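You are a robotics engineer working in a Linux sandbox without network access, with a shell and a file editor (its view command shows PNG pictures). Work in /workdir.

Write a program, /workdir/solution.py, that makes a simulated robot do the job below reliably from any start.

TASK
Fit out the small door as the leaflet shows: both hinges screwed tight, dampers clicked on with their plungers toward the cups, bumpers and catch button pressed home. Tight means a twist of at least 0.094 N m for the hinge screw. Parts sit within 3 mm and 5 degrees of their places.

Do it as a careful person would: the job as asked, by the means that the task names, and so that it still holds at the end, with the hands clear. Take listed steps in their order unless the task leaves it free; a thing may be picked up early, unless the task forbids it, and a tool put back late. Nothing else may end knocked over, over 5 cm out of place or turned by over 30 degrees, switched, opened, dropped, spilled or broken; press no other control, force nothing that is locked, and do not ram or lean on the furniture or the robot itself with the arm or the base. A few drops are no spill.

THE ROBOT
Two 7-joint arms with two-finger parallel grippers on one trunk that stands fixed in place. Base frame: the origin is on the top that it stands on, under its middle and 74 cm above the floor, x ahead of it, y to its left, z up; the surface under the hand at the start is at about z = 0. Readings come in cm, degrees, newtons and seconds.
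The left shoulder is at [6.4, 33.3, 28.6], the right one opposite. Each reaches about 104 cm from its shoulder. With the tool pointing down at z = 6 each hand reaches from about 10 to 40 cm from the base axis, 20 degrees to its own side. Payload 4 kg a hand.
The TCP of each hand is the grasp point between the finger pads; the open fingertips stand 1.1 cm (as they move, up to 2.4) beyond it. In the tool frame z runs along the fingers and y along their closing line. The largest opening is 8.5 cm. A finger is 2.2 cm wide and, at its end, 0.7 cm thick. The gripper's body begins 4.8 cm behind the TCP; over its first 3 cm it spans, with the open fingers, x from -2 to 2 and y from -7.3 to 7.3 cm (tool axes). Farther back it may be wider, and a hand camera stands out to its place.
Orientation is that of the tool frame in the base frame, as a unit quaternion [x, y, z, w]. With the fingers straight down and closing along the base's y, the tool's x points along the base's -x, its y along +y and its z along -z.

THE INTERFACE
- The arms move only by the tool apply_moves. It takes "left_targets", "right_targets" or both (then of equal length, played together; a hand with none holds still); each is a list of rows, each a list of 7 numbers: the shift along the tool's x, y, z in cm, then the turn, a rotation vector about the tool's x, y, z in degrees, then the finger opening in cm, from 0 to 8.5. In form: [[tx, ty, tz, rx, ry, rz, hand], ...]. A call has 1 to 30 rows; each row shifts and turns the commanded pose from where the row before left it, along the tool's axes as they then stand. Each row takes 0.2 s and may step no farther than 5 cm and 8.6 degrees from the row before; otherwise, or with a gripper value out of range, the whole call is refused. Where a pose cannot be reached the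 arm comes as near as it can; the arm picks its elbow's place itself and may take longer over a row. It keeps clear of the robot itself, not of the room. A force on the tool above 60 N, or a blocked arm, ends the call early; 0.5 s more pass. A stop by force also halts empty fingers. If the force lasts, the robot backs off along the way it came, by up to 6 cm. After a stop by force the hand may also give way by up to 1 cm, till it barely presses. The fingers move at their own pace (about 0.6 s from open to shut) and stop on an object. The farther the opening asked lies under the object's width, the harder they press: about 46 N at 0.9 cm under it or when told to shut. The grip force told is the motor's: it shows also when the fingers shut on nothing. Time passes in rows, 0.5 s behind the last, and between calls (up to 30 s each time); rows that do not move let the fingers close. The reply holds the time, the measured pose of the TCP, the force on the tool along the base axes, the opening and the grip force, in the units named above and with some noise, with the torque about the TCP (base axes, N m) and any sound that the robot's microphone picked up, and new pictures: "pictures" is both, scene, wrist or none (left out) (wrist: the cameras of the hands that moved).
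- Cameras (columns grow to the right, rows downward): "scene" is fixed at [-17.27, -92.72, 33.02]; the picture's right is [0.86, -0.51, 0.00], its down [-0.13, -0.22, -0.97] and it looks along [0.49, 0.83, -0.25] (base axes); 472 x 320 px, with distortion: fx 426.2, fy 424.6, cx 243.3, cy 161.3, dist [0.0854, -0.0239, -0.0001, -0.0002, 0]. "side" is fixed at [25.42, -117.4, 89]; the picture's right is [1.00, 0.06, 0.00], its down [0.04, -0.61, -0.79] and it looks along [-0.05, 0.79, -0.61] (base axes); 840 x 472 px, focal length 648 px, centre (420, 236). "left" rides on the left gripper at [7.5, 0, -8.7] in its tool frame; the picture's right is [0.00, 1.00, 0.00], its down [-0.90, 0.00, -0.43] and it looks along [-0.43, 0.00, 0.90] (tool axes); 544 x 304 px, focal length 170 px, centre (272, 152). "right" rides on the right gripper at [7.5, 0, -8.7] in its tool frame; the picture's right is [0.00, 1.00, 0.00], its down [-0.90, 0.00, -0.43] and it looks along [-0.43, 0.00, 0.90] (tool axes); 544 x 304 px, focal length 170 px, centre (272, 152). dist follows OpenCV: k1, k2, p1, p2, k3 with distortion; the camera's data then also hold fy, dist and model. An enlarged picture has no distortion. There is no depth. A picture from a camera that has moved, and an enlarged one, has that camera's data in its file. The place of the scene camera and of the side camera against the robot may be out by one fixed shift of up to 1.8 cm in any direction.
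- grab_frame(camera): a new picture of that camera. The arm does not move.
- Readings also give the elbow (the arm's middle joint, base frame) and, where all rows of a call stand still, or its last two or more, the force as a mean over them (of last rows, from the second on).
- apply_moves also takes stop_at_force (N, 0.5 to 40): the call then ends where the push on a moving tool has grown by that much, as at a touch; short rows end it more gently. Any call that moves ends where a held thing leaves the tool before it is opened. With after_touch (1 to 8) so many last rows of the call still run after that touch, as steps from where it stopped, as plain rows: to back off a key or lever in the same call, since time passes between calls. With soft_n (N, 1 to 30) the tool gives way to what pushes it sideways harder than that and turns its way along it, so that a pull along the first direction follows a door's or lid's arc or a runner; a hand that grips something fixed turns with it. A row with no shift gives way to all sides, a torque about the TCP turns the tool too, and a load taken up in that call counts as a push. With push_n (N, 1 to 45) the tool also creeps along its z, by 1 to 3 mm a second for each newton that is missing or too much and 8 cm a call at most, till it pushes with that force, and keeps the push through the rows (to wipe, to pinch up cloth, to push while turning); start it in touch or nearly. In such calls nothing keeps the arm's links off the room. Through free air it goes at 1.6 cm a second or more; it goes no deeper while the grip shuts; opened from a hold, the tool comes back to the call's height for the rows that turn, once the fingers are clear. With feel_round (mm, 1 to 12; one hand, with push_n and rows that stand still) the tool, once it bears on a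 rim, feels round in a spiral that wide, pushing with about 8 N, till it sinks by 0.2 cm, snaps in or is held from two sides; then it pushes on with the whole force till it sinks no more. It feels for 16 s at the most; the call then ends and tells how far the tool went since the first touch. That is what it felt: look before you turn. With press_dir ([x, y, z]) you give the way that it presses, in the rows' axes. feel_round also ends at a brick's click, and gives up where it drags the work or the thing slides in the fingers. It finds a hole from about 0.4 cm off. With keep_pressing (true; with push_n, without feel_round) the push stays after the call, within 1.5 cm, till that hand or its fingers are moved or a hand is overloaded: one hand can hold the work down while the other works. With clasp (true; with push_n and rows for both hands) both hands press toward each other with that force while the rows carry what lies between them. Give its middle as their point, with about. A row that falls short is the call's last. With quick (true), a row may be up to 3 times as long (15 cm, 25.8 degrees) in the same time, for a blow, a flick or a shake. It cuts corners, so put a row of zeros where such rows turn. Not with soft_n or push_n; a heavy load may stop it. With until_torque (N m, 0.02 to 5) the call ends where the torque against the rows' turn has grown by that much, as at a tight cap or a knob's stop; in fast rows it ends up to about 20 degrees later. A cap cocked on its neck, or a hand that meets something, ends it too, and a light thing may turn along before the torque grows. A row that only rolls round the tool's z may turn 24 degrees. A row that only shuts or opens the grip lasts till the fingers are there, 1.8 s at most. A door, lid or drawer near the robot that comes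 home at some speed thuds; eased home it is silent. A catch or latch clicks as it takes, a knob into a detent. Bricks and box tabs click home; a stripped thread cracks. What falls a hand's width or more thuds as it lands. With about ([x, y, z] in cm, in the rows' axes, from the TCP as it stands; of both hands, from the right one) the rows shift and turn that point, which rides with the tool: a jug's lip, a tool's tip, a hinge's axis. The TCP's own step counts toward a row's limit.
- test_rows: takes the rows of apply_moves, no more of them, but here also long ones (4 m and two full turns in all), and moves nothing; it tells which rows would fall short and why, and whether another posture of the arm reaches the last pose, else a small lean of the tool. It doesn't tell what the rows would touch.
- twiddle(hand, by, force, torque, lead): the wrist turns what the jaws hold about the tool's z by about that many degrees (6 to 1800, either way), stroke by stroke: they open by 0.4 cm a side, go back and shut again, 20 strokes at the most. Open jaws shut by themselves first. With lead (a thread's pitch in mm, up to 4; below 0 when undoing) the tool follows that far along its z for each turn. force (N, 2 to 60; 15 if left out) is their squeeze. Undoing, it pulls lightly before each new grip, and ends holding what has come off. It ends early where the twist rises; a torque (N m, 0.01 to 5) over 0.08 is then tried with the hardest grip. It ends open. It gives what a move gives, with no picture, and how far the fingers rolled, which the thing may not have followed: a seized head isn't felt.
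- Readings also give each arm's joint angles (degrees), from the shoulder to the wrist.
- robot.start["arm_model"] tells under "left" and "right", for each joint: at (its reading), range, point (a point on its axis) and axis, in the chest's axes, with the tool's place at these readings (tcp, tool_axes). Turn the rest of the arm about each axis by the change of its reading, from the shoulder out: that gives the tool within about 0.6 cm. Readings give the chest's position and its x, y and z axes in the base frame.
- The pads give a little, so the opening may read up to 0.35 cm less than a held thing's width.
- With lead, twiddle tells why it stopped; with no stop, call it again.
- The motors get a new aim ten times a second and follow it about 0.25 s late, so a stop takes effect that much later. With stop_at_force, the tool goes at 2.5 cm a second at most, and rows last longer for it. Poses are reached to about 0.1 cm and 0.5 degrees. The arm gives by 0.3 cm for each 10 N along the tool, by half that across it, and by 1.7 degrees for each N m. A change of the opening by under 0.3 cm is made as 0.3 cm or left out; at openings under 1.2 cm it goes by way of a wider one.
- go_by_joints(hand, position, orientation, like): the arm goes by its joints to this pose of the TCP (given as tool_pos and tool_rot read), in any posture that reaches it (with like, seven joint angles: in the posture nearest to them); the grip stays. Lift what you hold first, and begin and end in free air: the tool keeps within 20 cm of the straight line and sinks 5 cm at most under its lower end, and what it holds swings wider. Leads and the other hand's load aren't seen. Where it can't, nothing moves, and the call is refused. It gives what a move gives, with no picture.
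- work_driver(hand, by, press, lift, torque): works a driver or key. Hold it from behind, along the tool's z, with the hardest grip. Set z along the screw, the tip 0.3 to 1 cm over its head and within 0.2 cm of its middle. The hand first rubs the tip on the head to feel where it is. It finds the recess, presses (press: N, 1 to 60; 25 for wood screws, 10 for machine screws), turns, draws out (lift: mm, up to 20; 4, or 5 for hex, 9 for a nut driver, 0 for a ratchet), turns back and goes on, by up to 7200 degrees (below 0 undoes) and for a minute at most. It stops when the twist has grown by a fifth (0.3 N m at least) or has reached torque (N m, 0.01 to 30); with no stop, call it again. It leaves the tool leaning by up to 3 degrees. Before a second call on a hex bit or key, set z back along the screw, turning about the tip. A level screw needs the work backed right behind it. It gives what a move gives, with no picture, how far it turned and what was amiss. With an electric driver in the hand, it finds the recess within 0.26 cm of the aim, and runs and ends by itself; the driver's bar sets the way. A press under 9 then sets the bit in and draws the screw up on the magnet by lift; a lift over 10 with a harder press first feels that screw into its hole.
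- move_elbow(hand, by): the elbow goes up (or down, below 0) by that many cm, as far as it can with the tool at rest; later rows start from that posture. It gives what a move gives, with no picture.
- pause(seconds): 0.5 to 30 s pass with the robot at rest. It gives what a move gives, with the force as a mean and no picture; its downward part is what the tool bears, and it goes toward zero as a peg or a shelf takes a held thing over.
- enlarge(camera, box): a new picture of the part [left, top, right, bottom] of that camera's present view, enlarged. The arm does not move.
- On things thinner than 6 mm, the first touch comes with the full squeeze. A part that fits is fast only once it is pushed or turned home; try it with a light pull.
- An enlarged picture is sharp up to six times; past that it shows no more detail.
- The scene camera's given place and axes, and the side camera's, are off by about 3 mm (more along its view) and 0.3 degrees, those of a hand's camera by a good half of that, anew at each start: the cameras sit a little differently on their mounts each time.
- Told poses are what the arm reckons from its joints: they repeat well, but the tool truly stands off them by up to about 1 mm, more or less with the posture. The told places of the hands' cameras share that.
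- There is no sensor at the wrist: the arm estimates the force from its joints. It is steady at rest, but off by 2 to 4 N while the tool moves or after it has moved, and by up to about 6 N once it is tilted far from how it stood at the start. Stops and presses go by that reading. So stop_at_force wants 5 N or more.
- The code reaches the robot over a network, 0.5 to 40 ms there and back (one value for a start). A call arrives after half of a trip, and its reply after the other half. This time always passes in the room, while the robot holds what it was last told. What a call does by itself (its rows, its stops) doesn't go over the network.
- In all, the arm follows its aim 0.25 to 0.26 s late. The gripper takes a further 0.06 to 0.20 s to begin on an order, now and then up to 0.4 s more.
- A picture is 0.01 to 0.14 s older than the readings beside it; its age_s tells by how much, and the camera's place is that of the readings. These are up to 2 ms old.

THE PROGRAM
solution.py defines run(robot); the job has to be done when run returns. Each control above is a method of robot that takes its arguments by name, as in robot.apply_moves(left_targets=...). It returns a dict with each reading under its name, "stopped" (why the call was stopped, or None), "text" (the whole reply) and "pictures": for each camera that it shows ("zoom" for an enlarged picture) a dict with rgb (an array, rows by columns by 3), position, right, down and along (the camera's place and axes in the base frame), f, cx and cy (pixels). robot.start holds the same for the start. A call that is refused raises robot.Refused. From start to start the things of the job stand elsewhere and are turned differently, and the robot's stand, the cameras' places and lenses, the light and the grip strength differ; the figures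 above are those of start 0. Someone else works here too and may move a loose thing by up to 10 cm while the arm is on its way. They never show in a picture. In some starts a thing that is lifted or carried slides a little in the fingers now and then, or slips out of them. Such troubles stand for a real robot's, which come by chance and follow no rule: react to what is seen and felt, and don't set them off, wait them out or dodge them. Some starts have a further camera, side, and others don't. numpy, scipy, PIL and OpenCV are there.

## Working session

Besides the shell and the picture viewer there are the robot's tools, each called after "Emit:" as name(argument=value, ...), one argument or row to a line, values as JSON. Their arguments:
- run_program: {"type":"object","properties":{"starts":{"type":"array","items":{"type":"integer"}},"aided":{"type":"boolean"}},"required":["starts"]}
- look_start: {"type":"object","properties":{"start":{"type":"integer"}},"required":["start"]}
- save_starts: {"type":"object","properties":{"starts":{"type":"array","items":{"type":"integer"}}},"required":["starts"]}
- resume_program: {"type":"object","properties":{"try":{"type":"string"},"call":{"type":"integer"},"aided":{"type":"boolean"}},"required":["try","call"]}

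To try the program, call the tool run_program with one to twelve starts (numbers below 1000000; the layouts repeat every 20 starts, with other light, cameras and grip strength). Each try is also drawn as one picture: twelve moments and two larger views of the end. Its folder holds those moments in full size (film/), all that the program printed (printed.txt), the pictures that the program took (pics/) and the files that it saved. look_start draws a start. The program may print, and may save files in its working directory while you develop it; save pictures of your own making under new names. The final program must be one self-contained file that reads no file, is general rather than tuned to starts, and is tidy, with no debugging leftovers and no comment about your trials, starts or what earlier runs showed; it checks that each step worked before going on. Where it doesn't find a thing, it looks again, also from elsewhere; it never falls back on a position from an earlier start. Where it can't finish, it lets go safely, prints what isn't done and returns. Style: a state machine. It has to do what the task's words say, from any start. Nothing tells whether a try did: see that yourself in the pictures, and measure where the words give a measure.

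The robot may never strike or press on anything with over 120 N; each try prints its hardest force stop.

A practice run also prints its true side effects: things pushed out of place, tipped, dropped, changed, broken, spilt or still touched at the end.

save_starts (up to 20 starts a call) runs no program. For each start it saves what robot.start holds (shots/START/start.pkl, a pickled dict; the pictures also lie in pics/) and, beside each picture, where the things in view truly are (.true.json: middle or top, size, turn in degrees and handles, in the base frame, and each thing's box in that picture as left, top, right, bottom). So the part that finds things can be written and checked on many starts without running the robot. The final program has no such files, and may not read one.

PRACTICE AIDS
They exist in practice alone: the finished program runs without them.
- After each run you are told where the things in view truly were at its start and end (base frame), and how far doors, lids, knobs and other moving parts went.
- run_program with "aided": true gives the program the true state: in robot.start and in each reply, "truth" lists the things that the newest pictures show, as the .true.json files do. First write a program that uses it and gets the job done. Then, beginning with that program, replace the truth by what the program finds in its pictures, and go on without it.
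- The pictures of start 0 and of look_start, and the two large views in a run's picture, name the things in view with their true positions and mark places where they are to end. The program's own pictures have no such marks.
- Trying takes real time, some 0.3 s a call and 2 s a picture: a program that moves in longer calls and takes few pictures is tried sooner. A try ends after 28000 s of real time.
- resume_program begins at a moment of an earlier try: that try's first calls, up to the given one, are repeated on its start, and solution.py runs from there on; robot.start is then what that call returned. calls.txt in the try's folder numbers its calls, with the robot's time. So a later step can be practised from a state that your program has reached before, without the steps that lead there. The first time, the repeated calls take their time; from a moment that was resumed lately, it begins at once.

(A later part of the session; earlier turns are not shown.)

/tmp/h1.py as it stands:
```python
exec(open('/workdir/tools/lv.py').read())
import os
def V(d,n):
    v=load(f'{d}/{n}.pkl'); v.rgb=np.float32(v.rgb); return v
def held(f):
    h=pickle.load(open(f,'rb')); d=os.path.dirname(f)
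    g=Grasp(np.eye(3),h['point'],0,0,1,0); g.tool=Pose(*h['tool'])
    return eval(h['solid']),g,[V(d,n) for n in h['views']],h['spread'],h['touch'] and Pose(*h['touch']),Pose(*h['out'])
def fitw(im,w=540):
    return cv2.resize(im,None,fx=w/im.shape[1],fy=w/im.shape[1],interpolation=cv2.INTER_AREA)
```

```bash
cd /workdir && cat src/k_handle.py src/l_screw.py
```

```text
# ----------------------------------------------------------------------------- handling things

class Handler(Finder):
    """Picks things up, passes them from hand to hand and puts them down."""

    def __init__(self, robot):
        super().__init__(robot)
        self.in_vain = []       # the hands and tool poses of the tries that came to nothing

    def seatings(self, hand, grasp, seats, ground):
        """The tool poses (each with a cost) that bring a thing in a grasp to one of some seats, best first."""
        poses = [seat @ grasp.tool for seat in seats]
        spares = hand.access(poses, grasp.opening, ground)
        options = [(2.0 * max(0.0, 0.8 - spare) + hand.view_cost(hover(pose), seat.pos[None] + 0.3 * UP)
                    + 0.02 * hand.effort(hand.goal, pose), pose)
                   for seat, pose, spare in zip(seats, poses, spares) if spare > 0.1]
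        return sorted(options, key=lambda option: option[0])

    def offers(self, taker, thing, grasp, seats):
        """The most upright grasps by which a hand can take a thing over from a grasp and bring it to one of some seats."""
        for pitches in ((0,), (-15, 15), (-30, 30)):
            offers = [thing.offered(heading(side * grasp.tool.rot[:, 1]), pitch) for side in (-1, 1) for pitch in pitches]
            if offers := [offer for offer in offers if self.seatings(taker, offer, seats, DOOR_TOP)]:
                break
        return offers

    def doubt(self, hand, pose):
        """The cost of a tool pose for the tries near it that came to nothing."""
        return sum(1.0 + 4.0 * (who is hand and hand.effort(tried, pose) < 3.0)
                   for who, tried in self.in_vain if np.linalg.norm(tried.pos - pose.pos) < 2.5)

    def rated(self, thing, grasps):
        """The grasps that a hand can take (cost, hand, grasp), best first."""
        grasps = [grasp for grasp in grasps if thing.pose.at(grasp.tips)[:, 2].min() > thing.ground + 0.02]
        options, marks = [], thing.pose.at(0.8 * thing.solid.middles)
        for hand, opening in product(self.hands, {grasp.opening for grasp in grasps}):
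            some = [grasp for grasp in grasps if grasp.opening == opening]
            poses = [thing.pose @ grasp.tool for grasp in some]
            for grasp, pose, spare in zip(some, poses, hand.access(poses, opening, thing.ground, [thing])):
                if spare > TOUCHING:
                    cost = 5.0 * grasp.use + grasp.cost + 16.0 * max(0.0, 0.3 - spare) + 0.5 * max(0.0, 1.5 - spare)
                    cost += 0.03 * np.linalg.norm(lean_and_yaw(pose.rot)[0]) + 0.02 * np.linalg.norm(pose.pos - hand.kin.shoulder)
                    cost += hand.view_cost(hover(pose), marks) + 0.2 * max(0.0, -hand.side * pose.pos[1] - 22.0)
                    options.append((cost + self.doubt(hand, pose), hand, grasp))
        return sorted(options, key=lambda option: option[0])

    def ways_to_take(self, thing, seats):
        """Yields the ways (cost, hand, grasp) that bring a thing nearer to one of some seats, best first."""
        def useful(hand, grasp):
            if grasp.use == PASS:
                return self.offers(hand.other, thing, grasp, seats)
            return grasp.use == MOVE or self.seatings(hand, grasp, seats, DOOR_TOP)

        def sift(options):
            return ((cost, hand, grasp) for cost, hand, grasp in sorted(options, key=lambda way: way[0])
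                    if useful(hand, grasp) and hand.allowed([thing.pose @ grasp.tool, hover(thing.pose @ grasp.tool)]))

        options = self.rated(thing, thing.grasps())
        yield from sift(way for way in options if way[0] < 16.0)
        yield from sift([way for way in options if way[0] >= 16.0] + self.rated(thing, thing.awkward_grasps()))
        yield from sift((cost + 20.0, hand, grasp.serving(MOVE)) for cost, hand, grasp in options)

    def pick(self, hand, thing, grasp):
        """Takes a thing up."""
        self.in_vain.append((hand, thing.pose @ grasp.tool))
        self.use(hand).grip(grasp.opening)
        hand.go(hover(thing.pose @ grasp.tool).raised(thing.standoff))
        if thing.refit(hand.look(thing.pose.at(thing.solid.corners), 0.9), self.room) < thing.likeness:
            raise Lost(thing, thing.middle, "is not where it was")
        self.come_down(hand, thing, grasp)
        width = hand.grip(0.0)
        if not max(0.2, grasp.width - 0.7) < width < grasp.width + 0.6:
            hand.grip(grasp.opening)
            raise Lost(thing, thing.middle, "did not come between the fingers")
        if isinstance(thing, Part) and abs(width - grasp.width) > 0.2:
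            grasp.use, grasp.width = MOVE, width
        grasp.tool = thing.pose.inverse() @ hand.pose.shifted(hand.goal.rot[:, 1] * hand.pose.local(thing.pose.at(grasp.point))[1])
        hand.held, hand.grasp = thing, grasp
        self.room.forget(thing)
        hand.line(hand.goal.raised(thing.lift), 0.3 * thing.lift, stop_at_force=25.0)
        hand.check_load()
        self.in_vain.pop()

    def come_down(self, hand, thing, grasp):
        """Brings the open fingers round a thing. Next to a wall they come down
        a little away from it, and where they must nearly touch the ground they feel for it."""
        pose = thing.pose @ grasp.tool
        shifts = [np.zeros(3)] + [0.45 * unit(np.cross(UP, side * pose.rot[:, 1])) for side in (-1, 1)]
        shifts += [side * 0.15 * unit(pose.rot[:, 1] * (1, 1, 0)) for side in (-1, 1)]
        spares = hand.access([pose.shifted(shift) for shift in shifts], grasp.opening, thing.ground, [thing])
        aside = pose.shifted(shifts[np.argmax(spares) if 0.0 < np.max(spares) - 0.1 > spares[0] < 0.4 else 0])
        low = thing.pose.at(grasp.tips)[:, 2].min() - thing.ground < 0.15
        if thing.standoff:
            hand.move(hover(aside), 1.0)
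        hand.move(aside.raised(1.0))
        hand.move(aside.raised(0.5), 0.25)
        short = hand.feel(aside, 0.3 if low else 0.0, firm=0.26)
        if short is not None and short > 0.3:
            raise Failed(f"the fingers can't get down to the {thing.name}")
        hand.line(Pose(np.r_[pose.pos[:2], hand.goal.pos[2]], pose.rot), 0.12, stop_at_force=7.0)

    def escapes(self, thing):
        """The straight shifts (cost, shift) that would bring a thing more into the open, best first."""
        others = boxes_of(self.room.bodies([thing, *self.room.up_to(thing.ground)]))

        def beside(shift):
            return gaps(boxes_of([Body(thing.solid, thing.pose.shifted(shift))]), others, 2.0).min()

        def openness(shift):
            above = thing.middle + shift + np.outer((3.0, 8.0), UP)
            return beside(shift) + np.minimum(gaps(limbs(above, above + 0.1, 0.1), others, 6.0), (4.0, 6.0)).sum()

        least, now = min(beside(0.0), 0.0) - 0.15, openness(0.0)
        shifts = [length * level(way) for way in range(0, 360, 15) for length in (2.5, 4.0, 6.0)]
        shifts = [shift for shift in shifts if all(beside(share * shift) > least for share in np.linspace(0.1, 1.0, 8))
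                  and ground_at(thing.middle + shift + 2.0 * unit(shift), self.room.grounds) >= thing.ground]
        options = [(now - openness(shift), shift) for shift in shifts]
        return sorted((option for option in options if option[0] < -0.7), key=lambda option: option[0] + 0.3 * np.linalg.norm(option[1]))

    @staticmethod
    def pushes(thing, way):
        """Yields the tool poses (cost, pose) from which the shut fingertips would push a thing along a way."""
        points, side = thing.pose.at(thing.solid.points), np.cross(UP, way)
        leans = [np.zeros(3)] + [angle * level(toward) for angle in (10.0, 20.0, 30.0, 45.0) for toward in range(0, 360, 45)]
        for quarter, lean, aside in product(range(0, 360, 90), leans, (0.0, -0.5, 0.5, -1.0, 1.0)):
            rot = rot_z(heading(way)) @ from_vector(lean) @ aim(quarter)
            tips = SHUT_TIPS @ rot.T
            pos = ((points @ way).min() - 0.4 - (tips @ way).max()) * way + (thing.ground + 0.12 - tips[:, 2].min()) * UP
            start = Pose(pos + ((points.mean(0) - tips.mean(0)) @ side + aside) * side, rot)
            met = np.all(np.abs(start.shifted(1.6 * way).local(points) - (0.0, 0.0, 1.0)) < SHUT_TIPS.max(0) - (0.1, 0.1, 1.1), axis=1)
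            if met.mean() > 0.08:
                yield 0.03 * np.linalg.norm(lean) + abs(aside), start

    def nudges(self, thing):
        """Yields the ways (hand, tool pose, shift) to push a thing more into the open, the best shift first."""
        for _, shift in self.escapes(thing):
            pushes, options = list(self.pushes(thing, unit(shift))), []
            for hand in self.hands:
                spares = hand.access([start for _, start in pushes], 0.0, thing.ground)
                options += [(cost + 8.0 * max(0.0, 0.5 - spare) + self.doubt(hand, start), hand, start)
                            for (cost, start), spare in zip(pushes, spares) if spare > 0.0]
            for cost, hand, start in sorted(options, key=lambda option: option[0])[:60]:
                path = [start.shifted(share * shift) for share in np.linspace(0.0, 1.0, 6)]
                if cost < 9.0 and hand.access(path, 0.0, thing.ground, [thing]).min() > 0.0 and hand.allowed(path + [hover(start)]):
                    yield hand, start, shift

    def nudge(self, thing, hand, start, shift):
        """Pushes a thing along the ground with the shut fingertips."""
        self.in_vain.append((hand, start))
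        self.use(hand).grip(0.0)
        hand.go(hover(start))
        hand.move(start.raised(1.0))
        if (hand.feel(start, 0.0) or 0.0) > 0.3:
            raise Failed(f"the fingers can't get down behind the {thing.name}")
        self.room.forget(thing)
        hand.line(hand.goal.shifted(shift), 0.3, stop_at_force=8.0)
        hand.line(hand.goal.shifted(-0.3 * unit(shift)).raised(0.1))
        hand.line(hover(hand.goal), 0.5, stop_at_force=12.0)

    def let_go(self, hand):
        """Opens the fingers and takes the hand up."""
        lift = hand.held.lift
        hand.grip(hand.grasp.opening)
        hand.held = hand.grasp = None
        hand.move(hand.goal.raised(lift))

    def set_down(self, hand, seats):
        """Puts the load down on the door's free middle, turned so that it can be taken better."""
        thing, door = hand.held.to_put_down(), self.things["door"].pose
        height = thing.pose.pos[2] - thing.pose.at(thing.whole.corners)[:, 2].min()
        spots = [door.at((x, y, height)) for x, y in [(0.0, -2.0), *product((-7.0, 0.0, 7.0), (1.0, 4.0))]]
        spots = [spot for spot in spots if all(np.linalg.norm(spot - other.pose.pos) > 5.0 for other in self.room.loose)]
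        rests = [Pose(spot, rot_z(yaw) @ thing.pose.rot) for spot in spots for yaw in range(0, 360, 30)]
        options = self.seatings(hand, hand.grasp, rests, DOOR_TOP)
        options.sort(key=lambda option: option[0] + 0.1 * np.linalg.norm(option[1].pos[:2] - (33.0, 0.0)))

        def laid(pose):
            twin = copy(thing)
            twin.pose, twin.ground = pose @ hand.grasp.tool.inverse(), DOOR_TOP
            return twin

        def helps(pose):
            return next(self.ways_to_take(laid(pose), seats), (99.0,))[0] < 10.0

        poses = [pose for _, pose in options[:24]]
        for pose in chain(filter(helps, poses), poses):
            if hand.travel(pose.raised(thing.lift - 0.6)):
                hand.check_load()
                hand.feel(pose, 1.0, step=0.2)
                thing = laid(pose)
                self.let_go(hand)
                return thing
        raise Stuck(f"there is no room to put the {thing.name} down")

    def meetings(self, giver, seats):
        """Yields the ways to pass a part over, best first: the giver's pose, the taker's
        pose for a first look and for taking it, and the taker's grasp."""
        taker, offers = giver.other, self.offers(giver.other, giver.held, giver.grasp, seats)
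        rots = [rot_z(yaw) @ rot_y(tilt) @ rot_z(roll) for yaw in range(0, 360, 30)
                for tilt in (35.0, 50.0, 65.0, 90.0) for roll in range(0, 360, 30)]
        rots = [rot for rot in rots if (rot @ giver.grasp.tool.rot)[2, 2] < 0.1 and rot[1, 2] * taker.side > -0.1]
        for places in (product((26.0, 33.0), (-8.0, 4.0), (11.0, 20.0)), product((33.0, 40.0), (-8.0, 4.0), (28.0, 36.0))):
            options = []
            for place, offer in product(places, offers):
                gives, takes = ([Pose(place, rot) @ grasp.tool for rot in rots] for grasp in (giver.grasp, offer))
                costs = giver.strain(gives) + taker.strain(takes) + taker.strain([take.backed(4.0) for take in takes])
                options += [(cost + 0.1 * place[2] + 0.03 * giver.effort(giver.goal, give), give, take, offer)
                            for cost, give, take in zip(costs, gives, takes) if cost < 50.0]
            for _, give, take, offer in sorted(options, key=lambda option: option[0])[:300]:
                boxes = giver.outline([give], giver.gap, giver.load)[0]
                aside = take.backed(3.0).shifted(4.5 * take.rot[:, 1] * np.sign(take.rot[:, 1] @ give.rot[:, 2] + 1e-6))
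                if (giver.spare([give, give.backed(4.0)], alone=True).min() > 1.5
                        and taker.spare([take, take.backed(4.0), aside], offer.opening, alone=True).min() > 1.5
                        and gaps(taker.outline([take.backed(3.0)], offer.opening, None)[0], boxes, 3.0).min() > 1.5):
                    yield give, aside, take, offer

    def pass_over(self, giver, seats):
        """Passes a part that is held from below to the other hand, which takes it from above."""
        taker, part = giver.other, giver.held
        for give, aside, take, offer in islice(self.meetings(giver, seats), 24):
            self.use(giver)
            taker.grip(offer.opening)
            if giver.travel(give) and taker.travel(aside):
                break
        else:
            raise Stuck("the hands find no place to meet")
        guess = giver.pose @ giver.load.pose
        views = [taker.look(guess.pos, 2.0)]
        taker.move(take.backed(3.0), 1.5)
        views.append(taker.look(guess.pos, 2.0))
        giver.reply = taker.reply
        giver.check_load()
        seen, score = fit_offered(part, guess, views, Body(fingers(round(giver.gap, 1)), giver.pose))
        if score < FAINT:
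            raise Failed(f"the {part.name} is not where the {giver.name} hand should hold it")
        take = seen @ offer.tool
        taker.move(take.backed(0.9))
        taker.feel(take, 0.0, take.rot[:, 2])
        if abs(taker.grip(0.0) - offer.width) > 0.2:
            taker.grip(offer.opening)
            taker.move(taker.goal.backed(3.0))
            raise Failed(f"the {taker.name} hand missed the {part.name}")
        giver.grip(giver.grasp.opening + 0.3)
        taker.held, taker.grasp, giver.held, giver.grasp = part, offer, None, None
        part.pose = Pose(part.pose.pos)
        giver.move(giver.goal.backed(4.0), 1.0)
        giver.park()


# ----------------------------------------------------------------------------- driving the screws

RECESS = 0.35             # how deep the bit sits in a screw's head
THREAD = 1.05             # how far a screw goes in from where it stands


class Screwer(Fitter):
    """Works the electric screwdriver, with the right hand."""

    def __init__(self, robot):
        super().__init__(robot)
        self.begun = set()

    def take_driver(self):
        if "driver" not in self.things:
            self.find_drivers()
        driver = self.things["driver"]
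        grasps = [grasp for _, hand, grasp in self.rated(driver, driver.grasps()) if hand is self.right]
        if not grasps:
            raise Lost(driver, driver.pose.pos, "can't be grasped where it seems to be")
        self.pick(self.right, driver, grasps[0])

    def tap_driver(self, place, seated):
        """Corrects how far the screwdriver hangs out of the hand, and tells how far it has slid down."""
        hand = self.right
        touch = self.tap(hand, place, seated)
        slid = (touch @ hand.load.pose).at((0.0, 0.0, -DRIVER_LENGTH))[2]
        hand.grasp.tool = hand.grasp.tool.raised(slid)
        return slid

    def gauge_driver(self):
        """Corrects how the screwdriver leans in the hand by where its tip is seen."""
        hand, hold = self.right, self.right.load.pose
        pivot, guess = hold.at(hand.grasp.point), hold.at((0.0, 0.0, -DRIVER_LENGTH))
        tip = find_bit(hand.look(hand.goal.at(guess - (0.8, 0.0, 0.0)), 2.6), guess)
        if tip is None:
            raise Failed("the screwdriver's tip is not to be seen")
        rot = from_vector(swing(guess - pivot, tip - pivot))
        hand.grasp.tool = Pose(pivot + rot @ (hold.pos - pivot), rot @ hold.rot).inverse()

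    def drive(self, place):
        """Drives a screw that stands in its hole until the twist rises with its head down on the flange."""
        hand, screw = self.right, self.things[place.key]
        over = place.above(SCREW.top + DRIVER_LENGTH)
        over.tap = (-5.5, 0.0, -SCREW.length)
        seated = self.bring(hand, over, hand.grasp, over.tap + 4.0 * UP)
        self.tap_driver(over, seated)
        hand.move(hand.goal.raised(1.2), 1.2)
        self.gauge_driver()
        view = self.sight(hand, over, seated, (1.5, 3.0))
        seat = self.seats(place)[0]
        depths = (0.0, 0.35, 0.7, THREAD) if place in self.begun else (0.0,)
        heads = [fit_standing(SCREW, seat.raised(-depth), view) for depth in depths]
        head, score = max(heads, key=lambda head: head[1] - np.linalg.norm((head[0].pos - seat.pos)[:2]))
        pose = seated().shifted((head.pos - seat.pos) * (1.0, 1.0, 0.0) * (score > FAINT))
        hand.go(pose.raised(1.6))
        felt = hand.feel(pose, RECESS + 0.3 + depths[-1] if score <= FAINT or place in self.begun else -0.6, step=0.2)
        if felt is not None:
            pose = pose.raised(felt + 0.15)
        hand.move(pose.raised(0.6))
        if felt is None and (score <= FAINT or place in self.begun):
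            raise self.missed(place, "is not to be felt in its hole")
        self.begun.add(place)
        reply = hand.take(self.robot.work_driver(hand=hand.name, by=3600, press=15, lift=4, torque=0.3))
        sunk = seated().pos[2] - hand.pose.pos[2] - RECESS
        hand.play([hand.goal @ Pose(np.zeros(3), rot_z(-1.0 * k)) for k in (1, 2, 3)])
        hand.line(hand.goal.backed(1.2), 0.3)
        hand.line(hand.goal.raised(2.0), 1.0)
        if sunk < THREAD - 0.3:
            sunk += self.tap_driver(over, seated)
        if "twist has grown" not in str(reply["stopped"]) or sunk < THREAD - 0.3:
            raise Failed(f"{place.label} is not tight")
        screw.pose = seat.raised(-THREAD)

    def return_driver(self):
        hand = self.right
        stand = hand.held.pose
        pose = stand @ hand.grasp.tool
        self.use(hand).go(pose.raised(9.0))
        self.sink(hand, round_about(pose.raised(5.5)), 1.6, 0.0, 0.3)
        hand.line(pose.raised(0.5), 0.6, stop_at_force=12.0)
        hand.feel(pose, 0.5)
        self.let_go(hand)
        self.things["driver"] = Driver(stand)
```

```bash
cd /workdir && cat src/i_room.py; cat tools/dbg.py
```

```text
# ----------------------------------------------------------------------------- keeping clear

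TABLE = Solid([(span(150.0), span(150.0), (-10.0, 0.0))], step=100.0)
UNKNOWN = Solid([((12.0, 80.0), span(80.0), (0.0, 27.0))], step=100.0)
COLUMN = Solid([(span(4.8), span(2.0), (0.0, 33.0)), (span(2.0), span(4.8), (0.0, 33.0))], step=100.0)
POLE = Solid([(span(4.5), span(4.5), (0.0, 90.0)), (span(6.6), span(6.6), (0.0, 6.0))], step=100.0)
DRIVER_ZONE = Solid([(span(2.15), span(2.15), (-13.4, 0.0)), (span(3.8), span(0.5), (-12.3, -11.3)),
                     (span(1.0), span(1.0), (-15.6, -13.4))], step=100.0)
HAND_DRIVER_ZONE = Solid([(span(1.8), span(1.8), (-12.6, 0.2))], step=100.0)
DRIVER_IN_HAND = Solid([(span(2.1), span(2.1), (-13.4, 0.0)), (span(4.3), span(0.6), (-12.5, -11.0)),
                        (span(0.9), span(0.9), (-17.0, -13.4)), (span(0.3), span(0.3), (-DRIVER_LENGTH, -17.0))], step=100.0)
WRIST = Solid([(span(a * radius), span(b * radius), zs) for radius, zs in ((4.1, (-10.5, -7.0)), (4.6, (-35.0, -10.5)))
               for a, b in ((1.0, 0.41), (0.41, 1.0), (0.74, 0.74))]
              + [((3.8, 10.4), span(2.2), (-12.5, -8.1)), ((4.6, 7.5), span(4.6), (-21.0, -14.0))], step=100.0)
TOUCHING = -0.12          # the room to spare where a pad just touches something


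def boxes_of(bodies):
    """The middles, axes and half sizes of the boxes round the blocks of some bodies."""
    return (np.vstack([body.pose.at(body.solid.middles) for body in bodies]),
            np.vstack([[body.pose.rot] * len(body.solid.middles) for body in bodies]),
            np.vstack([body.solid.halves for body in bodies]))


def limbs(starts, ends, radius):
    """Boxes round the links of an arm."""
    along = unit(ends - starts)
    side = unit(np.cross(along, (0.01, 0.0, 1.0)))
    halves = np.full(starts.shape, radius)
    halves[:, 0] += np.linalg.norm(ends - starts, axis=1) / 2
    return (starts + ends) / 2, np.stack([along, side, np.cross(along, side)], axis=2), halves


def gaps(ours, theirs, enough):
    """For each of our boxes, the gap to the nearest of theirs, exact only where it is less than enough."""
    offset = theirs[0][None] - ours[0][:, None]
    outside = np.abs(np.einsum("nmi,mij->nmj", offset, theirs[1])) - theirs[2]
    near, other = np.nonzero(outside.max(2) - np.linalg.norm(ours[2], axis=1)[:, None] < enough)
    a, b = ours[1][near].transpose(0, 2, 1), theirs[1][other].transpose(0, 2, 1)
    axes = np.concatenate([a, b, unit(np.cross(a[:, :, None], b[:, None] + 1e-4).reshape(-1, 9, 3))], axis=1)
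    apart = (np.abs(axes @ offset[near, other, :, None]) - np.abs(axes @ ours[1][near]) @ ours[2][near, :, None]
             - np.abs(axes @ theirs[1][other]) @ theirs[2][other, :, None])
    least = np.full(len(ours[0]), float(enough))
    np.minimum.at(least, near, apart.max(axis=(1, 2), initial=-np.inf))
    return least


class Room:
    """What is known of the things on the table."""

    def __init__(self, shoulders):
        self.fixed = [Body(TABLE, Pose(np.zeros(3))), Body(POLE, Pose(np.zeros(3)))]
        self.fixed += [Body(COLUMN, Pose(np.r_[at[:2], 0.0], rot_z(yaw))) for at in shoulders for yaw in (0, 45)]
        self.things = {}
        self.loose = []

    def named(self, *beginnings):
        return [body for name, body in self.things.items() if name.startswith(beginnings)]

    @property
    def grounds(self):
        return self.named("door", "screw board", "hinge board")

    @property
    def fittings(self):
        """All but the grounds and the loose things."""
        return self.fixed[1:] + [body for body in self.things.values() if body not in self.grounds]

    def forget(self, thing):
        self.loose[:] = [other for other in self.loose if other is not thing]
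        for name in [name for name, other in self.things.items() if other is thing]:
            del self.things[name]

    def bodies(self, but=()):
        return [body for body in self.fixed + list(self.things.values()) + self.loose if body not in but]

    def up_to(self, height):
        """The table and the grounds that are no higher than some height."""
        return [body for body in self.fixed[:1] + self.grounds if body.pose.pos[2] < height + 0.1]


def hover(pose):
    """Where the tool waits, and looks, before it comes down to a pose."""
    return pose.backed(2.0).raised(1.3)


class Hand(Arm):
    """An arm that plans its ways round the things in the room, and uses its camera."""

    def __init__(self, robot, name):
        super().__init__(robot, name)
        self.eye = Eye(self)
        self.room = self.other = self.held = self.grasp = None
        self.trail = []       # the poses that it last came by
        self.side = np.sign(self.kin.shoulder[1])
        self.home = Pose([26.0, 56.0 * self.side, 33.0], aim(180.0 + 45.0 * self.side))
        self.hub = Pose([32.0, 14.0 * self.side, 36.0], aim(180.0))

    @property
    def load(self):
        """What the hand holds, in the tool frame."""
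        return self.held and Body(self.held.whole, self.grasp.tool.inverse())

    def check_load(self):
        if self.held and self.gap < max(0.2, self.grasp.width - 0.8):
            thing, self.held, self.grasp = self.held, None, None
            raise Lost(thing, self.pose.pos, "slipped out of the fingers")

    def outline(self, poses, gap, load):
        """The boxes round the hand, its load and its forearm at some poses, and the gap each should keep."""
        pos, rot = np.array([pose.pos for pose in poses]), np.array([pose.rot for pose in poses])
        own = [Body(fingers(round(gap, 1)), Pose(np.zeros(3))), Body(WRIST, Pose(np.zeros(3)))]
        middles, axes, halves = boxes_of(own + ([load] if load else []))
        _, wrist, elbow = self.kin.posture(poses)
        hand = (pos[:, None] + middles @ rot.transpose(0, 2, 1), rot[:, None] @ axes, np.tile(halves, (len(pos), 1, 1)))
        boxes = [np.concatenate([part, limb[:, None]], axis=1) for part, limb in zip(hand, limbs(wrist, elbow, 4.6))]
        margins = np.r_[0.02 + 0.035 * np.abs(2.4 - middles[:, 2]), 1.5]
        return [part.reshape(-1, *part.shape[2:]) for part in boxes], margins

    def spare(self, poses, gap=None, load=None, but=(), alone=False):
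        """How much room the hand has to spare at each of some poses, up to 2 cm; if alone,
        once the other hand is parked."""
        other = self.other
        elbow = other.kin.posture([other.home])[2] if alone else other.reading("elbow")[None]
        things = [boxes_of(self.room.bodies(but)), limbs(other.kin.shoulder[None], elbow, 5.0),
                  other.outline([other.home if alone else other.goal], other.gap, other.load)[0]]
        boxes, margins = self.outline(poses, self.opening if gap is None else gap, load)
        least = gaps(boxes, [np.concatenate(column) for column in zip(*things)], 4.0)
        return np.minimum((least.reshape(len(poses), -1) - margins).min(1), 2.0)

    def access(self, poses, gap, ground, but=()):
        """The room to spare beside the hand as it comes down to each of some poses over a ground
        of some height; -1 where it can't."""
        spare = np.full(len(poses), -1.0)
        fine = np.nonzero(self.kin.reaches(poses) & self.kin.reaches([hover(pose) for pose in poses]))[0]
        if len(fine):
            fine = fine[self.spare([poses[k].raised(0.2) for k in fine], gap, None, but, True) > TOUCHING]
        if len(fine):
            path = [step for k in fine for step in (poses[k], poses[k].raised(1.0), hover(poses[k]))]
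            spare[fine] = self.spare(path, gap, None, [*but, *self.room.up_to(ground)], True).reshape(-1, 3).min(1)
        return spare

    def allowed(self, poses):
        """Whether the robot would let the hand take some poses; near an arm's foot it is asked."""
        for pose in poses:
            if any(np.linalg.norm((pose.pos - column.pose.pos)[:2]) < 13.0 for column in self.room.fixed[2:]):
                verdict = self.rehearse([pose])
                if "robot's body" in verdict and "no clear posture" in verdict:
                    return False
        return True

    def view_cost(self, pose, points):
        """How badly the camera sees some points from a tool pose."""
        eye = pose.at(CAMERA.pos)
        hidden = np.any([body.hides(eye, points) for body in self.room.fittings + self.room.grounds], axis=0).mean()
        return 6.0 * hidden + 0.06 * max(0.0, np.linalg.norm(swing(UP, eye - points.mean(0))) - 30.0)

    def strain(self, poses):
        """How near to their limits some poses take the joints; 100 where they are out of easy reach."""
        joints = self.kin.posture(poses)[0]
        strain = np.sum((joints[..., 3:] / (141.0, 163.0, 110.0, 163.0)) ** 4, axis=-1) + [[0.0], [0.5]]
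        return np.where(self.kin.reaches(poses), np.where(self.kin.easy(joints), strain, 100.0).min(0), 100.0)

    def effort(self, a, b):
        return np.linalg.norm(b.pos - a.pos) / 4.0 + np.linalg.norm(to_vector(b.rot @ a.rot.T)) / 8.0

    def leg(self, a, b, joints, flipped, spares, loose):
        """The poses from a to b (none where both are high enough to go by the joints) and the joints
        at the end; None where the way is barred. It needs some room to spare at each end, and
        unless loose, the elbow has to stay up."""
        long_load = self.load is not None and self.load.solid is DRIVER_IN_HAND
        if min(a.pos[2], b.pos[2]) > 29.0 and not long_load:
            postures = self.kin.posture([b])[0][:, 0][::-1 if flipped else 1]
            easy = postures[self.kin.easy(postures)]
            if self.kin.reaches([b])[0] and (easy[0, 5] * joints[5] > 0.0 or min(a.pos[2], b.pos[2]) > 35.0):
                return [], easy[0]
        leg = None if flipped else self.kin.lead(joints, a, b, loose)
        if leg is None or (abs(leg[1][2]) > max(40.0, abs(joints[2]) + 10.0) and not (long_load or loose)):
            return None
        close = [pose for p, q in zip([a] + leg[0], leg[0]) for pose in between(p, q, 0, 2.0, 4.0)]
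        away = np.linalg.norm([[pose.pos - end.pos for end in (a, b)] for pose in close], axis=2)
        wanted = np.where(away < 9.0, spares, np.maximum(spares, 0.3)).min(1)
        return leg if np.all(self.spare(close, max(self.opening, self.gap), self.load) > wanted) else None

    def way_to(self, goal, loose):
        """The legs (poses, joints at the end, end) that lead to a goal through free air, or None."""
        nodes = [self.goal, goal, self.hub]
        for end in nodes[:2]:
            upright = aim(lean_and_yaw(end.rot)[1])
            nodes += [Pose(np.r_[end.pos[:2], height], upright) for height in (20.0, 31.0, 44.0)]
            nodes += [end.raised(5.0), end.raised(13.0), end.backed(9.0).raised(1.0),
                      end.raised(max(30.0 - end.pos[2], 2.0))]
        nodes += self.trail * loose + [end.raised(max(36.0 - end.pos[2], 3.0)) for end in nodes[:2]]
        wanted = np.full(len(nodes), 0.2 if loose else 0.8)
        wanted[:2] = np.minimum(self.spare(nodes[:2], max(self.opening, self.gap), self.load) - 0.15, wanted[:2])
        queue, done, count = [(0.0, 0, 0.0, 0, 0, [], self.joints)], set(), 0
        while queue and wanted[1] > TOUCHING - 0.3:
            _, _, cost, last, index, legs, joints = heapq.heappop(queue)
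            if index in done:
                continue
            if index != last:
                leg = self.leg(nodes[last], nodes[index], joints, index == len(nodes) - 1, wanted[[last, index]], loose)
                if leg is None or (index == 1 and not self.kin.comfortable(leg[1])):
                    continue
                legs, joints = legs + [(*leg, nodes[index])], leg[1]
            if index == 1:
                return legs
            done.add(index)
            for k in set(range(len(nodes))) - done:
                total, count = cost + 2.0 + self.effort(nodes[index], nodes[k]), count + 1
                heapq.heappush(queue, (total + self.effort(nodes[k], goal), count, total, index, k, legs, joints))
        return None

    def travel(self, goal, loose=False):
        """Goes to a goal; tells whether there was a way."""
        if self.effort(self.goal, goal) < 0.2:
            return self.line(goal)
        self.raise_elbow()
        legs = self.way_to(goal, loose)
        if legs:
            self.trail = (self.trail + [self.goal] + [end for _, _, end in legs[:-1]])[-5:]
        for by_rows, stage in groupby(legs or [], key=lambda leg: bool(leg[0])):
            stage = list(stage)
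            poses = [pose for leg in stage for pose in leg[0]]
            if not by_rows:
                _, joints, end = stage[-1]
                arrived = self.swing_to(end, joints) or (
                    self.swing_to(self.hub, self.kin.posture([self.hub])[0][0, 0]) and self.swing_to(end, joints))
                self.check_load()
                if not arrived:
                    return False
            elif "short" in self.rehearse(poses):
                return False
            elif not (self.fly(poses) or (self.off(poses[-1])[0] < 2.0 and self.line(poses[-1]))):
                self.check_load()
                raise Stuck(f"the {self.name} arm was held up on its way")
        return legs is not None

    def go(self, goal):
        if not (self.travel(goal) or self.travel(goal, True)):
            raise Stuck(f"the {self.name} arm finds no way")

    def move(self, goal, stride=0.5):
        """A short straight move close to things."""
        if not self.line(goal, stride, stop_at_force=12.0):
            raise Failed(f"the {self.name} hand met something")

    def park(self):
        if self.off(self.home)[0] > 2.0:
            self.go(self.home)

    def stations(self, point, distance, lean=0.0, unlike=None):
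        """Poses to see a point from, best first. The line of sight should lean so much from
        the vertical, and differ from that of an earlier view."""
        poses = [Eye.station(point, distance + more, aim(yaw, pitch), above) for yaw in range(0, 360, 30)
                 for pitch, above in ((0, 22), (0, 5), (-20, 22), (-45, 22), (20, 22), (20, 5)) for more in (0, 7, 16)]
        poses = [pose for pose, fine in zip(poses, self.kin.reaches(poses)) if fine]
        poses = [pose for pose, spare in zip(poses, self.spare(poses) if poses else ()) if spare > 1.0]
        around = point + np.vstack([ring(0.0, 0.0, 0.0, 0.7, 6)[0], 0.5 * UP])
        hiders = self.room.fittings + self.room.grounds
        options = []
        for pose, strain in zip(poses, self.strain(poses) if poses else ()):
            eye = pose.at(CAMERA.pos)
            line = unit(eye - point)
            cost = 3.0 * strain + 0.5 * self.effort(self.goal, pose) + 0.4 * abs(np.degrees(np.arccos(line[2])) - lean)
            cost += 0.9 * (np.linalg.norm(eye - point) - distance) + 1.5 * max(0.0, 10.0 - pose.pos[0])
            cost += 8.0 * np.any([body.hides(eye, around) for body in hiders], axis=0).sum()
            if unlike is not None:
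                cost += 0.8 * max(0.0, 50.0 - np.linalg.norm(swing(line, unit(unlike.camera.pos - point))))
            options.append((cost, pose))
        return [pose for cost, pose in sorted(options, key=lambda option: option[0]) if cost < 60.0]

    def look(self, points, margin=0.0, density=0.0):
        self.rest()
        return self.eye.look(points, margin, density)

    def peek(self, pose, points, heights):
        """Goes to a place above a pose from where neither hand nor load hides some points."""
        poses = [pose.raised(height).shifted(aside * level(way)) for height in heights
                 for aside, way in [(0.0, 0), *product((1.2, 2.5, 4.0, 6.0), range(0, 360, 45))]]
        own = [Body(fingers(round(self.gap, 1)), Pose(np.zeros(3)))] + ([self.load] if self.held else [])
        costs = 3.0 * np.maximum(0.6 - self.spare(poses, self.gap, self.load), 0.0) + 9.0 * ~self.kin.reaches(poses)
        for k, station in enumerate(poses):
            hidden = [body.hides(CAMERA.pos, station.local(points)) for body in own]
            hidden += [body.hides(station.at(CAMERA.pos), points) for body in self.room.fittings]
            costs[k] += 6.0 * np.any(hidden, axis=0).mean() + 0.1 * np.linalg.norm(station.pos - pose.pos)
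        if not any(self.travel(poses[k], loose) for loose in (False, True) for k in np.argsort(costs)[:6]):
            raise Stuck(f"the {self.name} arm finds no place to look from")

    def look_at(self, point, distance, margin, lean=0.0, unlike=None, density=0.0):
        """Goes where a point can be seen well, and looks; None where there is no such place."""
        self.other.park()
        for station in self.stations(np.asarray(point, float), distance, lean, unlike)[:8]:
            if self.travel(station):
                return self.look(point, margin, density)
        return None


import pickle, time, io, os, traceback
np.set_printoptions(precision=2, suppress=True, linewidth=170)
_log = open('log.txt','w')
def log(*a):
    print(f'[{CLOCK[0]} {CLOCK[1]:.0f}s]', *a, file=_log, flush=True)
CLOCK = [0, 0.0]; TRUTH = []; LAST = [None]
class Counted:
    def __init__(s, robot): s._r, s.start, s.Refused = robot, robot.start, robot.Refused; LAST[0] = robot.start
    def __getattr__(s, name):
        def call(**k):
            try: r = getattr(s._r, name)(**k)
            except s._r.Refused as e:
                log('  REFUSED', name, str(e)[:160]); raise
            CLOCK[0] += 1; CLOCK[1] = r.get('t', CLOCK[1]) or CLOCK[1]
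            if 'left_tool_pos' in r: LAST[0] = r
            if r.get('truth'): TRUTH[:] = r['truth']
            if r.get('stopped'): log('   stopped', name, r['stopped'])
            for l in r['text'].split('\n'):
                if l.startswith('heard'): log('  ', l)
            return r
        return call
def save(name, pic):
    cv2.imwrite(name+'.png', pic['rgb'][..., ::-1])
def fixed_zoom(robot, cam, P, k, name):
    pic = robot.start['pictures'].get(cam) or robot.grab_frame(camera=cam)['pictures'][cam]
    H, W = pic['rgb'].shape[:2]
    d = np.asarray(P, float) - pic['position']; z = d @ pic['along']
    u, v = pic['cx'] + pic['f']*(d @ pic['right'])/z, pic['cy'] + pic['f']*(d @ pic['down'])/z
    w, h = W/k, H/k
    l = float(np.clip(u-w/2, 0, W-w)); t = float(np.clip(v-h/2, 0, H-h))
    save(name, robot.enlarge(camera=cam, box=[l, t, l+w, t+h])['pictures']['zoom'])
def keep(name, view):
    cv2.imwrite(name+'.png', np.clip(view.rgb[..., ::-1]+0.5,0,255).astype(np.uint8)); pickle.dump({k: v for k, v in view.__dict__.items() if k in ('f','centre','gap','white')} | dict(told=(view.told.pos, view.told.rot), camera=(view.camera.pos, view.camera.rot), tool=(view.tool.pos, view.tool.rot), load=view.load and (_names()[id(view.load.solid)], view.load.pose.pos, view.load.pose.rot)), open(name+'.pkl', 'wb'))
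def say(A, tag):
    r = A.reply; extra = [l for l in r['text'].split('\n') if not any(l.startswith(k) for k in ('t:', 'chest', 'left_', 'right_', 'left joints', 'right joints', 'truth'))]
    log(tag, A.pose.pos, 'F', A.force, 'gap', A.gap, [e[:110] for e in extra] or '')

# checkpoints: constants and classes are stored by name
_G = globals()
def _names():
    return {id(v): k for k, v in _G.items() if isinstance(v, (Solid, Peg, type)) and getattr(v, '__module__', '') == _G['__name__']} | {id(getattr(p, a)): f'{n}.{a}' for n, p in (('SCREW', SCREW), ('BUMPER', BUMPER), ('BUTTON', BUTTON)) for a in ('solid', 'cap')}
def checkpoint(B, name):
    names = _names()
    class P(pickle.Pickler):
        def persistent_id(s, o): return 'robot' if isinstance(o, Counted) else names.get(id(o))
        def reducer_override(s, o):
            if isinstance(o, State): return (getattr, (State, o.name))
            if type(o).__module__ == _G['__name__'] and not isinstance(o, type): return (object.__new__, (type(o),), o.__dict__)
            return NotImplemented
    for h in B.hands: h.reply = {k: v for k, v in h.reply.items() if k != 'pictures'}
    with open(f'ck_{name}.pkl', 'wb') as f: P(f).dump((B, list(CLOCK)))
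    with open('ck.txt', 'a') as f: print(name, CLOCK[1], *LAST[0]['left_tool_pos'], *LAST[0]['right_tool_pos'], file=f)
def restore(robot, path):
    class U(pickle.Unpickler):
        def persistent_load(s, k): return robot if k == 'robot' else eval(k, _G)
    B, CLOCK[:] = U(open(path, 'rb')).load()
    return B

_wr = Arm.rehearse
def _would(self, poses):
    t = _wr(self, poses) if self.robot else ''
    if 'short' in t: log('  SHORT', self.goal.pos, '->', poses[-1].pos, *lean_and_yaw(poses[-1].rot), self.joints, len(poses), t[:200])
    return t
Arm.rehearse = _would
_wt = Hand.way_to
def _way(self, goal, loose=False):
    t=time.process_time(); p=_wt(self, goal, loose); t=time.process_time()-t
    if p is None or t>1.5: log('  way', self.name, self.goal.pos, '->', goal.pos, lean_and_yaw(goal.rot)[0], round(lean_and_yaw(goal.rot)[1]), p and len(p), f'{t:.1f}s')
    return p
Hand.way_to = _way
_pl = Arm.play
def _play(self, poses, **o):
    g0 = self.goal
    ok = _pl(self, poses, **o)
    if not ok and not o: log('  HELD', self.name, g0.pos, '->', poses[-1].pos, 'at', self.pose.pos, np.array(self.off(poses[-1])), self.reply['stopped'], self.joints, self.force)
    return ok
Arm.play = _play
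_lk = Eye.look
def _look(self, *a, **k):
    v = _lk(self, *a, **k); v.name = f'v{CLOCK[0]:04d}'; keep(v.name, v); return v
Eye.look = _look

def _short(x):
    if isinstance(x, Pose): return f'{x.pos}y{x.yaw:.1f}t{np.linalg.norm(swing(UP, x.rot[:,2])):.1f}'
    if isinstance(x, (float, np.floating)): return f'{x:.2f}'
    if isinstance(x, (tuple, list)): return "" if len(x) > 4 and isinstance(x[0], Body) else "(" + " ".join(_short(y) for y in x) + ")"
    if isinstance(x, Part): return f'{x.name}{x.tilt:.0f}@{_short(x.pose)}'
    if isinstance(x, Loose): return f'{x.name}@{_short(x.pose)}'
    if isinstance(x, Hand): return x.name
    if isinstance(x, Place): return x.label
    if isinstance(x, View): return getattr(x, 'name', 'view')
    if isinstance(x, Grasp): return f"{'FPM'[x.use]}w{x.width:.1f}c{x.cost:.1f}"
    if isinstance(x, (np.ndarray, bool, np.bool_, int, str, type(None))): return str(x)
    return '.'
def trace(owner, name, args=True, pre=False):
    f = owner[name] if isinstance(owner, dict) else getattr(owner, name)
    def g(*a, **k):
        shown = _short(a[0 if isinstance(owner, dict) or owner is Arm or issubclass(owner, Loose) else 1:]) if args else ''
        if pre: log(' >', name, shown)
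        r = f(*a, **k)
        if not pre: log(' =', name, shown, '->', _short(r))
        return r
    if isinstance(owner, dict): owner[name] = g
    else: setattr(owner, name, g)
def true_near(p, reach=4.0):
    t = [t for t in TRUTH if 'size' in t and np.linalg.norm(np.array(t['centre']) - p) < reach and 'door' not in t['name']]
    return '; '.join(f"{x['name'][:9]} {x['centre']} {x['yaw']} {x['tilt']}" for x in t)
for _c in (Large, Part, Driver): trace(_c, 'refit')
for _n in ('fit_seated_hinge', 'fit_offered', 'fit_standing', 'fit_door', 'identify_small', 'identify_large'): trace(_G, _n)
trace(Arm, 'press')
_fh = fit_held
def fit_held(solid, grasp, view, spread, touch):
    tool, score = _fh(solid, grasp, view, spread, touch); views = [view]
    a, b = grasp.tool.inverse(), tool.inverse()
    log(' = held', _short(views), 'shift', b.at(grasp.point) - a.at(grasp.point), 'turn', to_vector(b.rot @ a.rot.T), f'score {score:.2f}')
    pickle.dump(dict(solid=_names()[id(solid)], tool=(grasp.tool.pos, grasp.tool.rot), point=grasp.point, views=[v.name for v in views], spread=spread, touch=touch and (touch.pos, touch.rot), out=(tool.pos, tool.rot)), open(f'held{CLOCK[0]:04d}.pkl', 'wb'))
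    return tool, score
_pk = Handler.pick
def _pick(self, hand, thing, grasp):
    p = thing.pose @ grasp.tool
    log(' > pick', _short((hand, thing, grasp)), 'lean', lean_and_yaw(p.rot)[0].round(), 'yaw', round(lean_and_yaw(p.rot)[1]), 'spare', hand.access([p], grasp.opening, thing.ground, [thing]))
    _pk(self, hand, thing, grasp); log('   lifted gap', hand.gap)
Handler.pick = _pick
_fl = Arm.feel; STEPS = []
def _feel(self, pose, beyond, *a, **k):
    STEPS.clear(); r = _fl(self, pose, beyond, *a, **k)
    log('   feel', self.name, pose.pos, '->', _short(r), '| ' + ' '.join(STEPS[-5:]))
    return r
Arm.feel = _feel
_pl2 = Arm.play
def _play2(self, poses, **o):
    ok = _pl2(self, poses, **o); e = (self.pose.pos - poses[-1].pos) * 100
    STEPS.append(f'({e[0]:.0f},{e[1]:.0f},{e[2]:.0f};{self.force[2]:.0f})')
    if o.get('push_n'): log('   push', o['push_n'], self.pose.pos, self.force)
    return ok
Arm.play = _play2
_gr = Arm.grip
def _grip(self, opening):
    g = _gr(self, opening)
    if opening == 0: log('   grip', self.name, g, self.force)
    return g
Arm.grip = _grip
_st = Job.step
STOP = [lambda job, state: False]
def _step(self, state):
    if state is State.CHOOSE: checkpoint(self, f'{CLOCK[0]:04d}')
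    else: log('STATE', state.name, self.place and self.place.label, f'cpu {time.process_time():.0f}')
    if STOP[0](self, state): return State.END
    return _st(self, state)
Job.step = _step
_rc = Job.recover
def _recover(self, state, trouble):
    log('TROUBLE', trouble); return _rc(self, state, trouble)
Job.recover = _recover
def resumed(robot, path):
    robot = Counted(robot); now = robot.start; job = restore(robot, path)
    for h in job.hands: h.reply = now if f'{h.name}_tool_pos' in now else h.reply
    return job
trace(_G, 'find_bit')
_tk = Arm.take
def _take(self, reply):
    r = _tk(self, reply)
    if 'turned' in reply['text'] or 'twist' in reply['text'] or 'recess' in reply['text']: say(self, '   driver')
    return r
Arm.take = _take
LAB = []
TROUBLES = [0]
_rc2 = Job.recover
def _recover2(self, state, trouble):
    TROUBLES[0] += 1; return _rc2(self, state, trouble)
Job.recover = _recover2

trace(Fitter, 'sink', args=False)

trace(Screwer, 'tap_driver'); trace(Fitter, 'dropped_in'); trace(Handler, 'nudge', pre=True)
_tg = Arm.tug
def _tug(self):
    p0, g0, f0 = self.pose.pos, self.goal.pos, self.force
    r = _tg(self); log(f'   tugged {r} from {p0} e {100*(p0-g0)} F {f0} -> lag {100*(self.goal.pos-self.pose.pos)[2]:.0f} dF {(self.idle-self.force)[2]:.1f}')
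    return r
Arm.tug = _tug
```

```bash
cd /workdir && cat tools/off.py && cat tools/lq tools/sm && ls -d runs/* 2>/dev/null | tail -5; ls | head -30; W=190 tools/lg 044_start1001 195 232 | cut -c1-190
```

```text
# offline: all sources + checkpoints + saved views
import glob, os, sys
os.makedirs('/tmp/offwork',exist_ok=True); os.chdir('/tmp/offwork')
exec(open('/tmp/h1.py').read().replace("exec(open('/workdir/tools/lv.py').read())", open('/workdir/tools/lv.py').read().replace('[a-h]_*.py','[a-z]_*.py')))
exec(open('/workdir/tools/dbg.py').read())
def log(*a):
    if VERBOSE[0]: print(*a)
VERBOSE=[False]
def R(run): return run if run.startswith('/') else glob.glob('/workdir/runs/'+run)[0]
def ck(run, call):
    fs=sorted(glob.glob(R(run)+'/ck_*.pkl')); f=[f for f in fs if int(f[-8:-4])<=call][-1]
    return restore(None, f)
def W(run, n):
    v=V(R(run), f'v{n:04d}'); v.name=f'v{n:04d}'; return v
fit_held=_fh
#!/bin/sh
# compact log
W=${W:-170} /workdir/tools/lg "$@" | sed 's/ | (.*//; s/^\[\([0-9]*\) [0-9]*s\]/\1/; s/ (v[0-9]* v[0-9]*)//; s/((v[0-9]* v[0-9]*) /(/; s/t0\.0//g' | awk '$2=="feel" {printf "f%s ", $NF; next} /identify_.*None/ {printf "none%s,%s ", $5,$6; next} /STATE FIND|lifted gap|heard|push [0-9]|= sink/ {next} /= tug/ {printf "tug%s ", $NF; next} {print}'
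#!/bin/sh
# summary of a batch
for d in /workdir/runs/$1_*; do f=$d/log.txt
echo "$(basename $d) calls $(tail -1 $f | cut -d' ' -f1 | tr -d '[') snaps $(grep -c 'heard: .*snap' $f) tight $(grep -c 'stopped work_driver the twist has grown' $f) z $(grep -A2 'stopped work_driver the twist' $f | grep -o 'driver \[[^]]*\]' | tr -d ']' | awk '{printf "%s ", $NF}') troubles $(grep TROUBLE $f | cut -d' ' -f1 | tr -d '[' | tr '\n' ' ')"
done
runs/044_start1019
runs/045_start1013
runs/046_start1013
runs/047_start1013
runs/048_start1013
pics
runs
shots
solution.py
src
start0
tools
view
[196 318s] feel left [42.67 30.54 4.92] -> None | (-2,2,4;0) (3,1,2;-0) (0,2,-7;1) (0,3,-3;1)
[198 320s] grip left 1.61 [ 1.2 -0.7 0.2]
[199 322s] lifted gap 1.61
[199 322s] STATE FIT hinge 1
[214 333s] feel left [23.89 5.6 5.99] -> 0.38 | (-1,-2,3;-1) (-2,1,3;2) (0,-2,16;5) (-1,-4,29;9) (1,-2,1;1)
[219 337s] = held (v0219) shift [ 0.1 -0.01 0.02] turn [-0.19 -5.59 -0.1 ] score 0.38
[219 337s] TROUBLE the left arm finds no way
[219 337s] STATE RETREAT hinge 1
[221 342s] STATE FIT hinge 1
[221 342s] TROUBLE the left hand can't get to the place of hinge 1
[221 342s] STATE RETREAT hinge 1
[221 342s] STATE SET_DOWN hinge 1
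```

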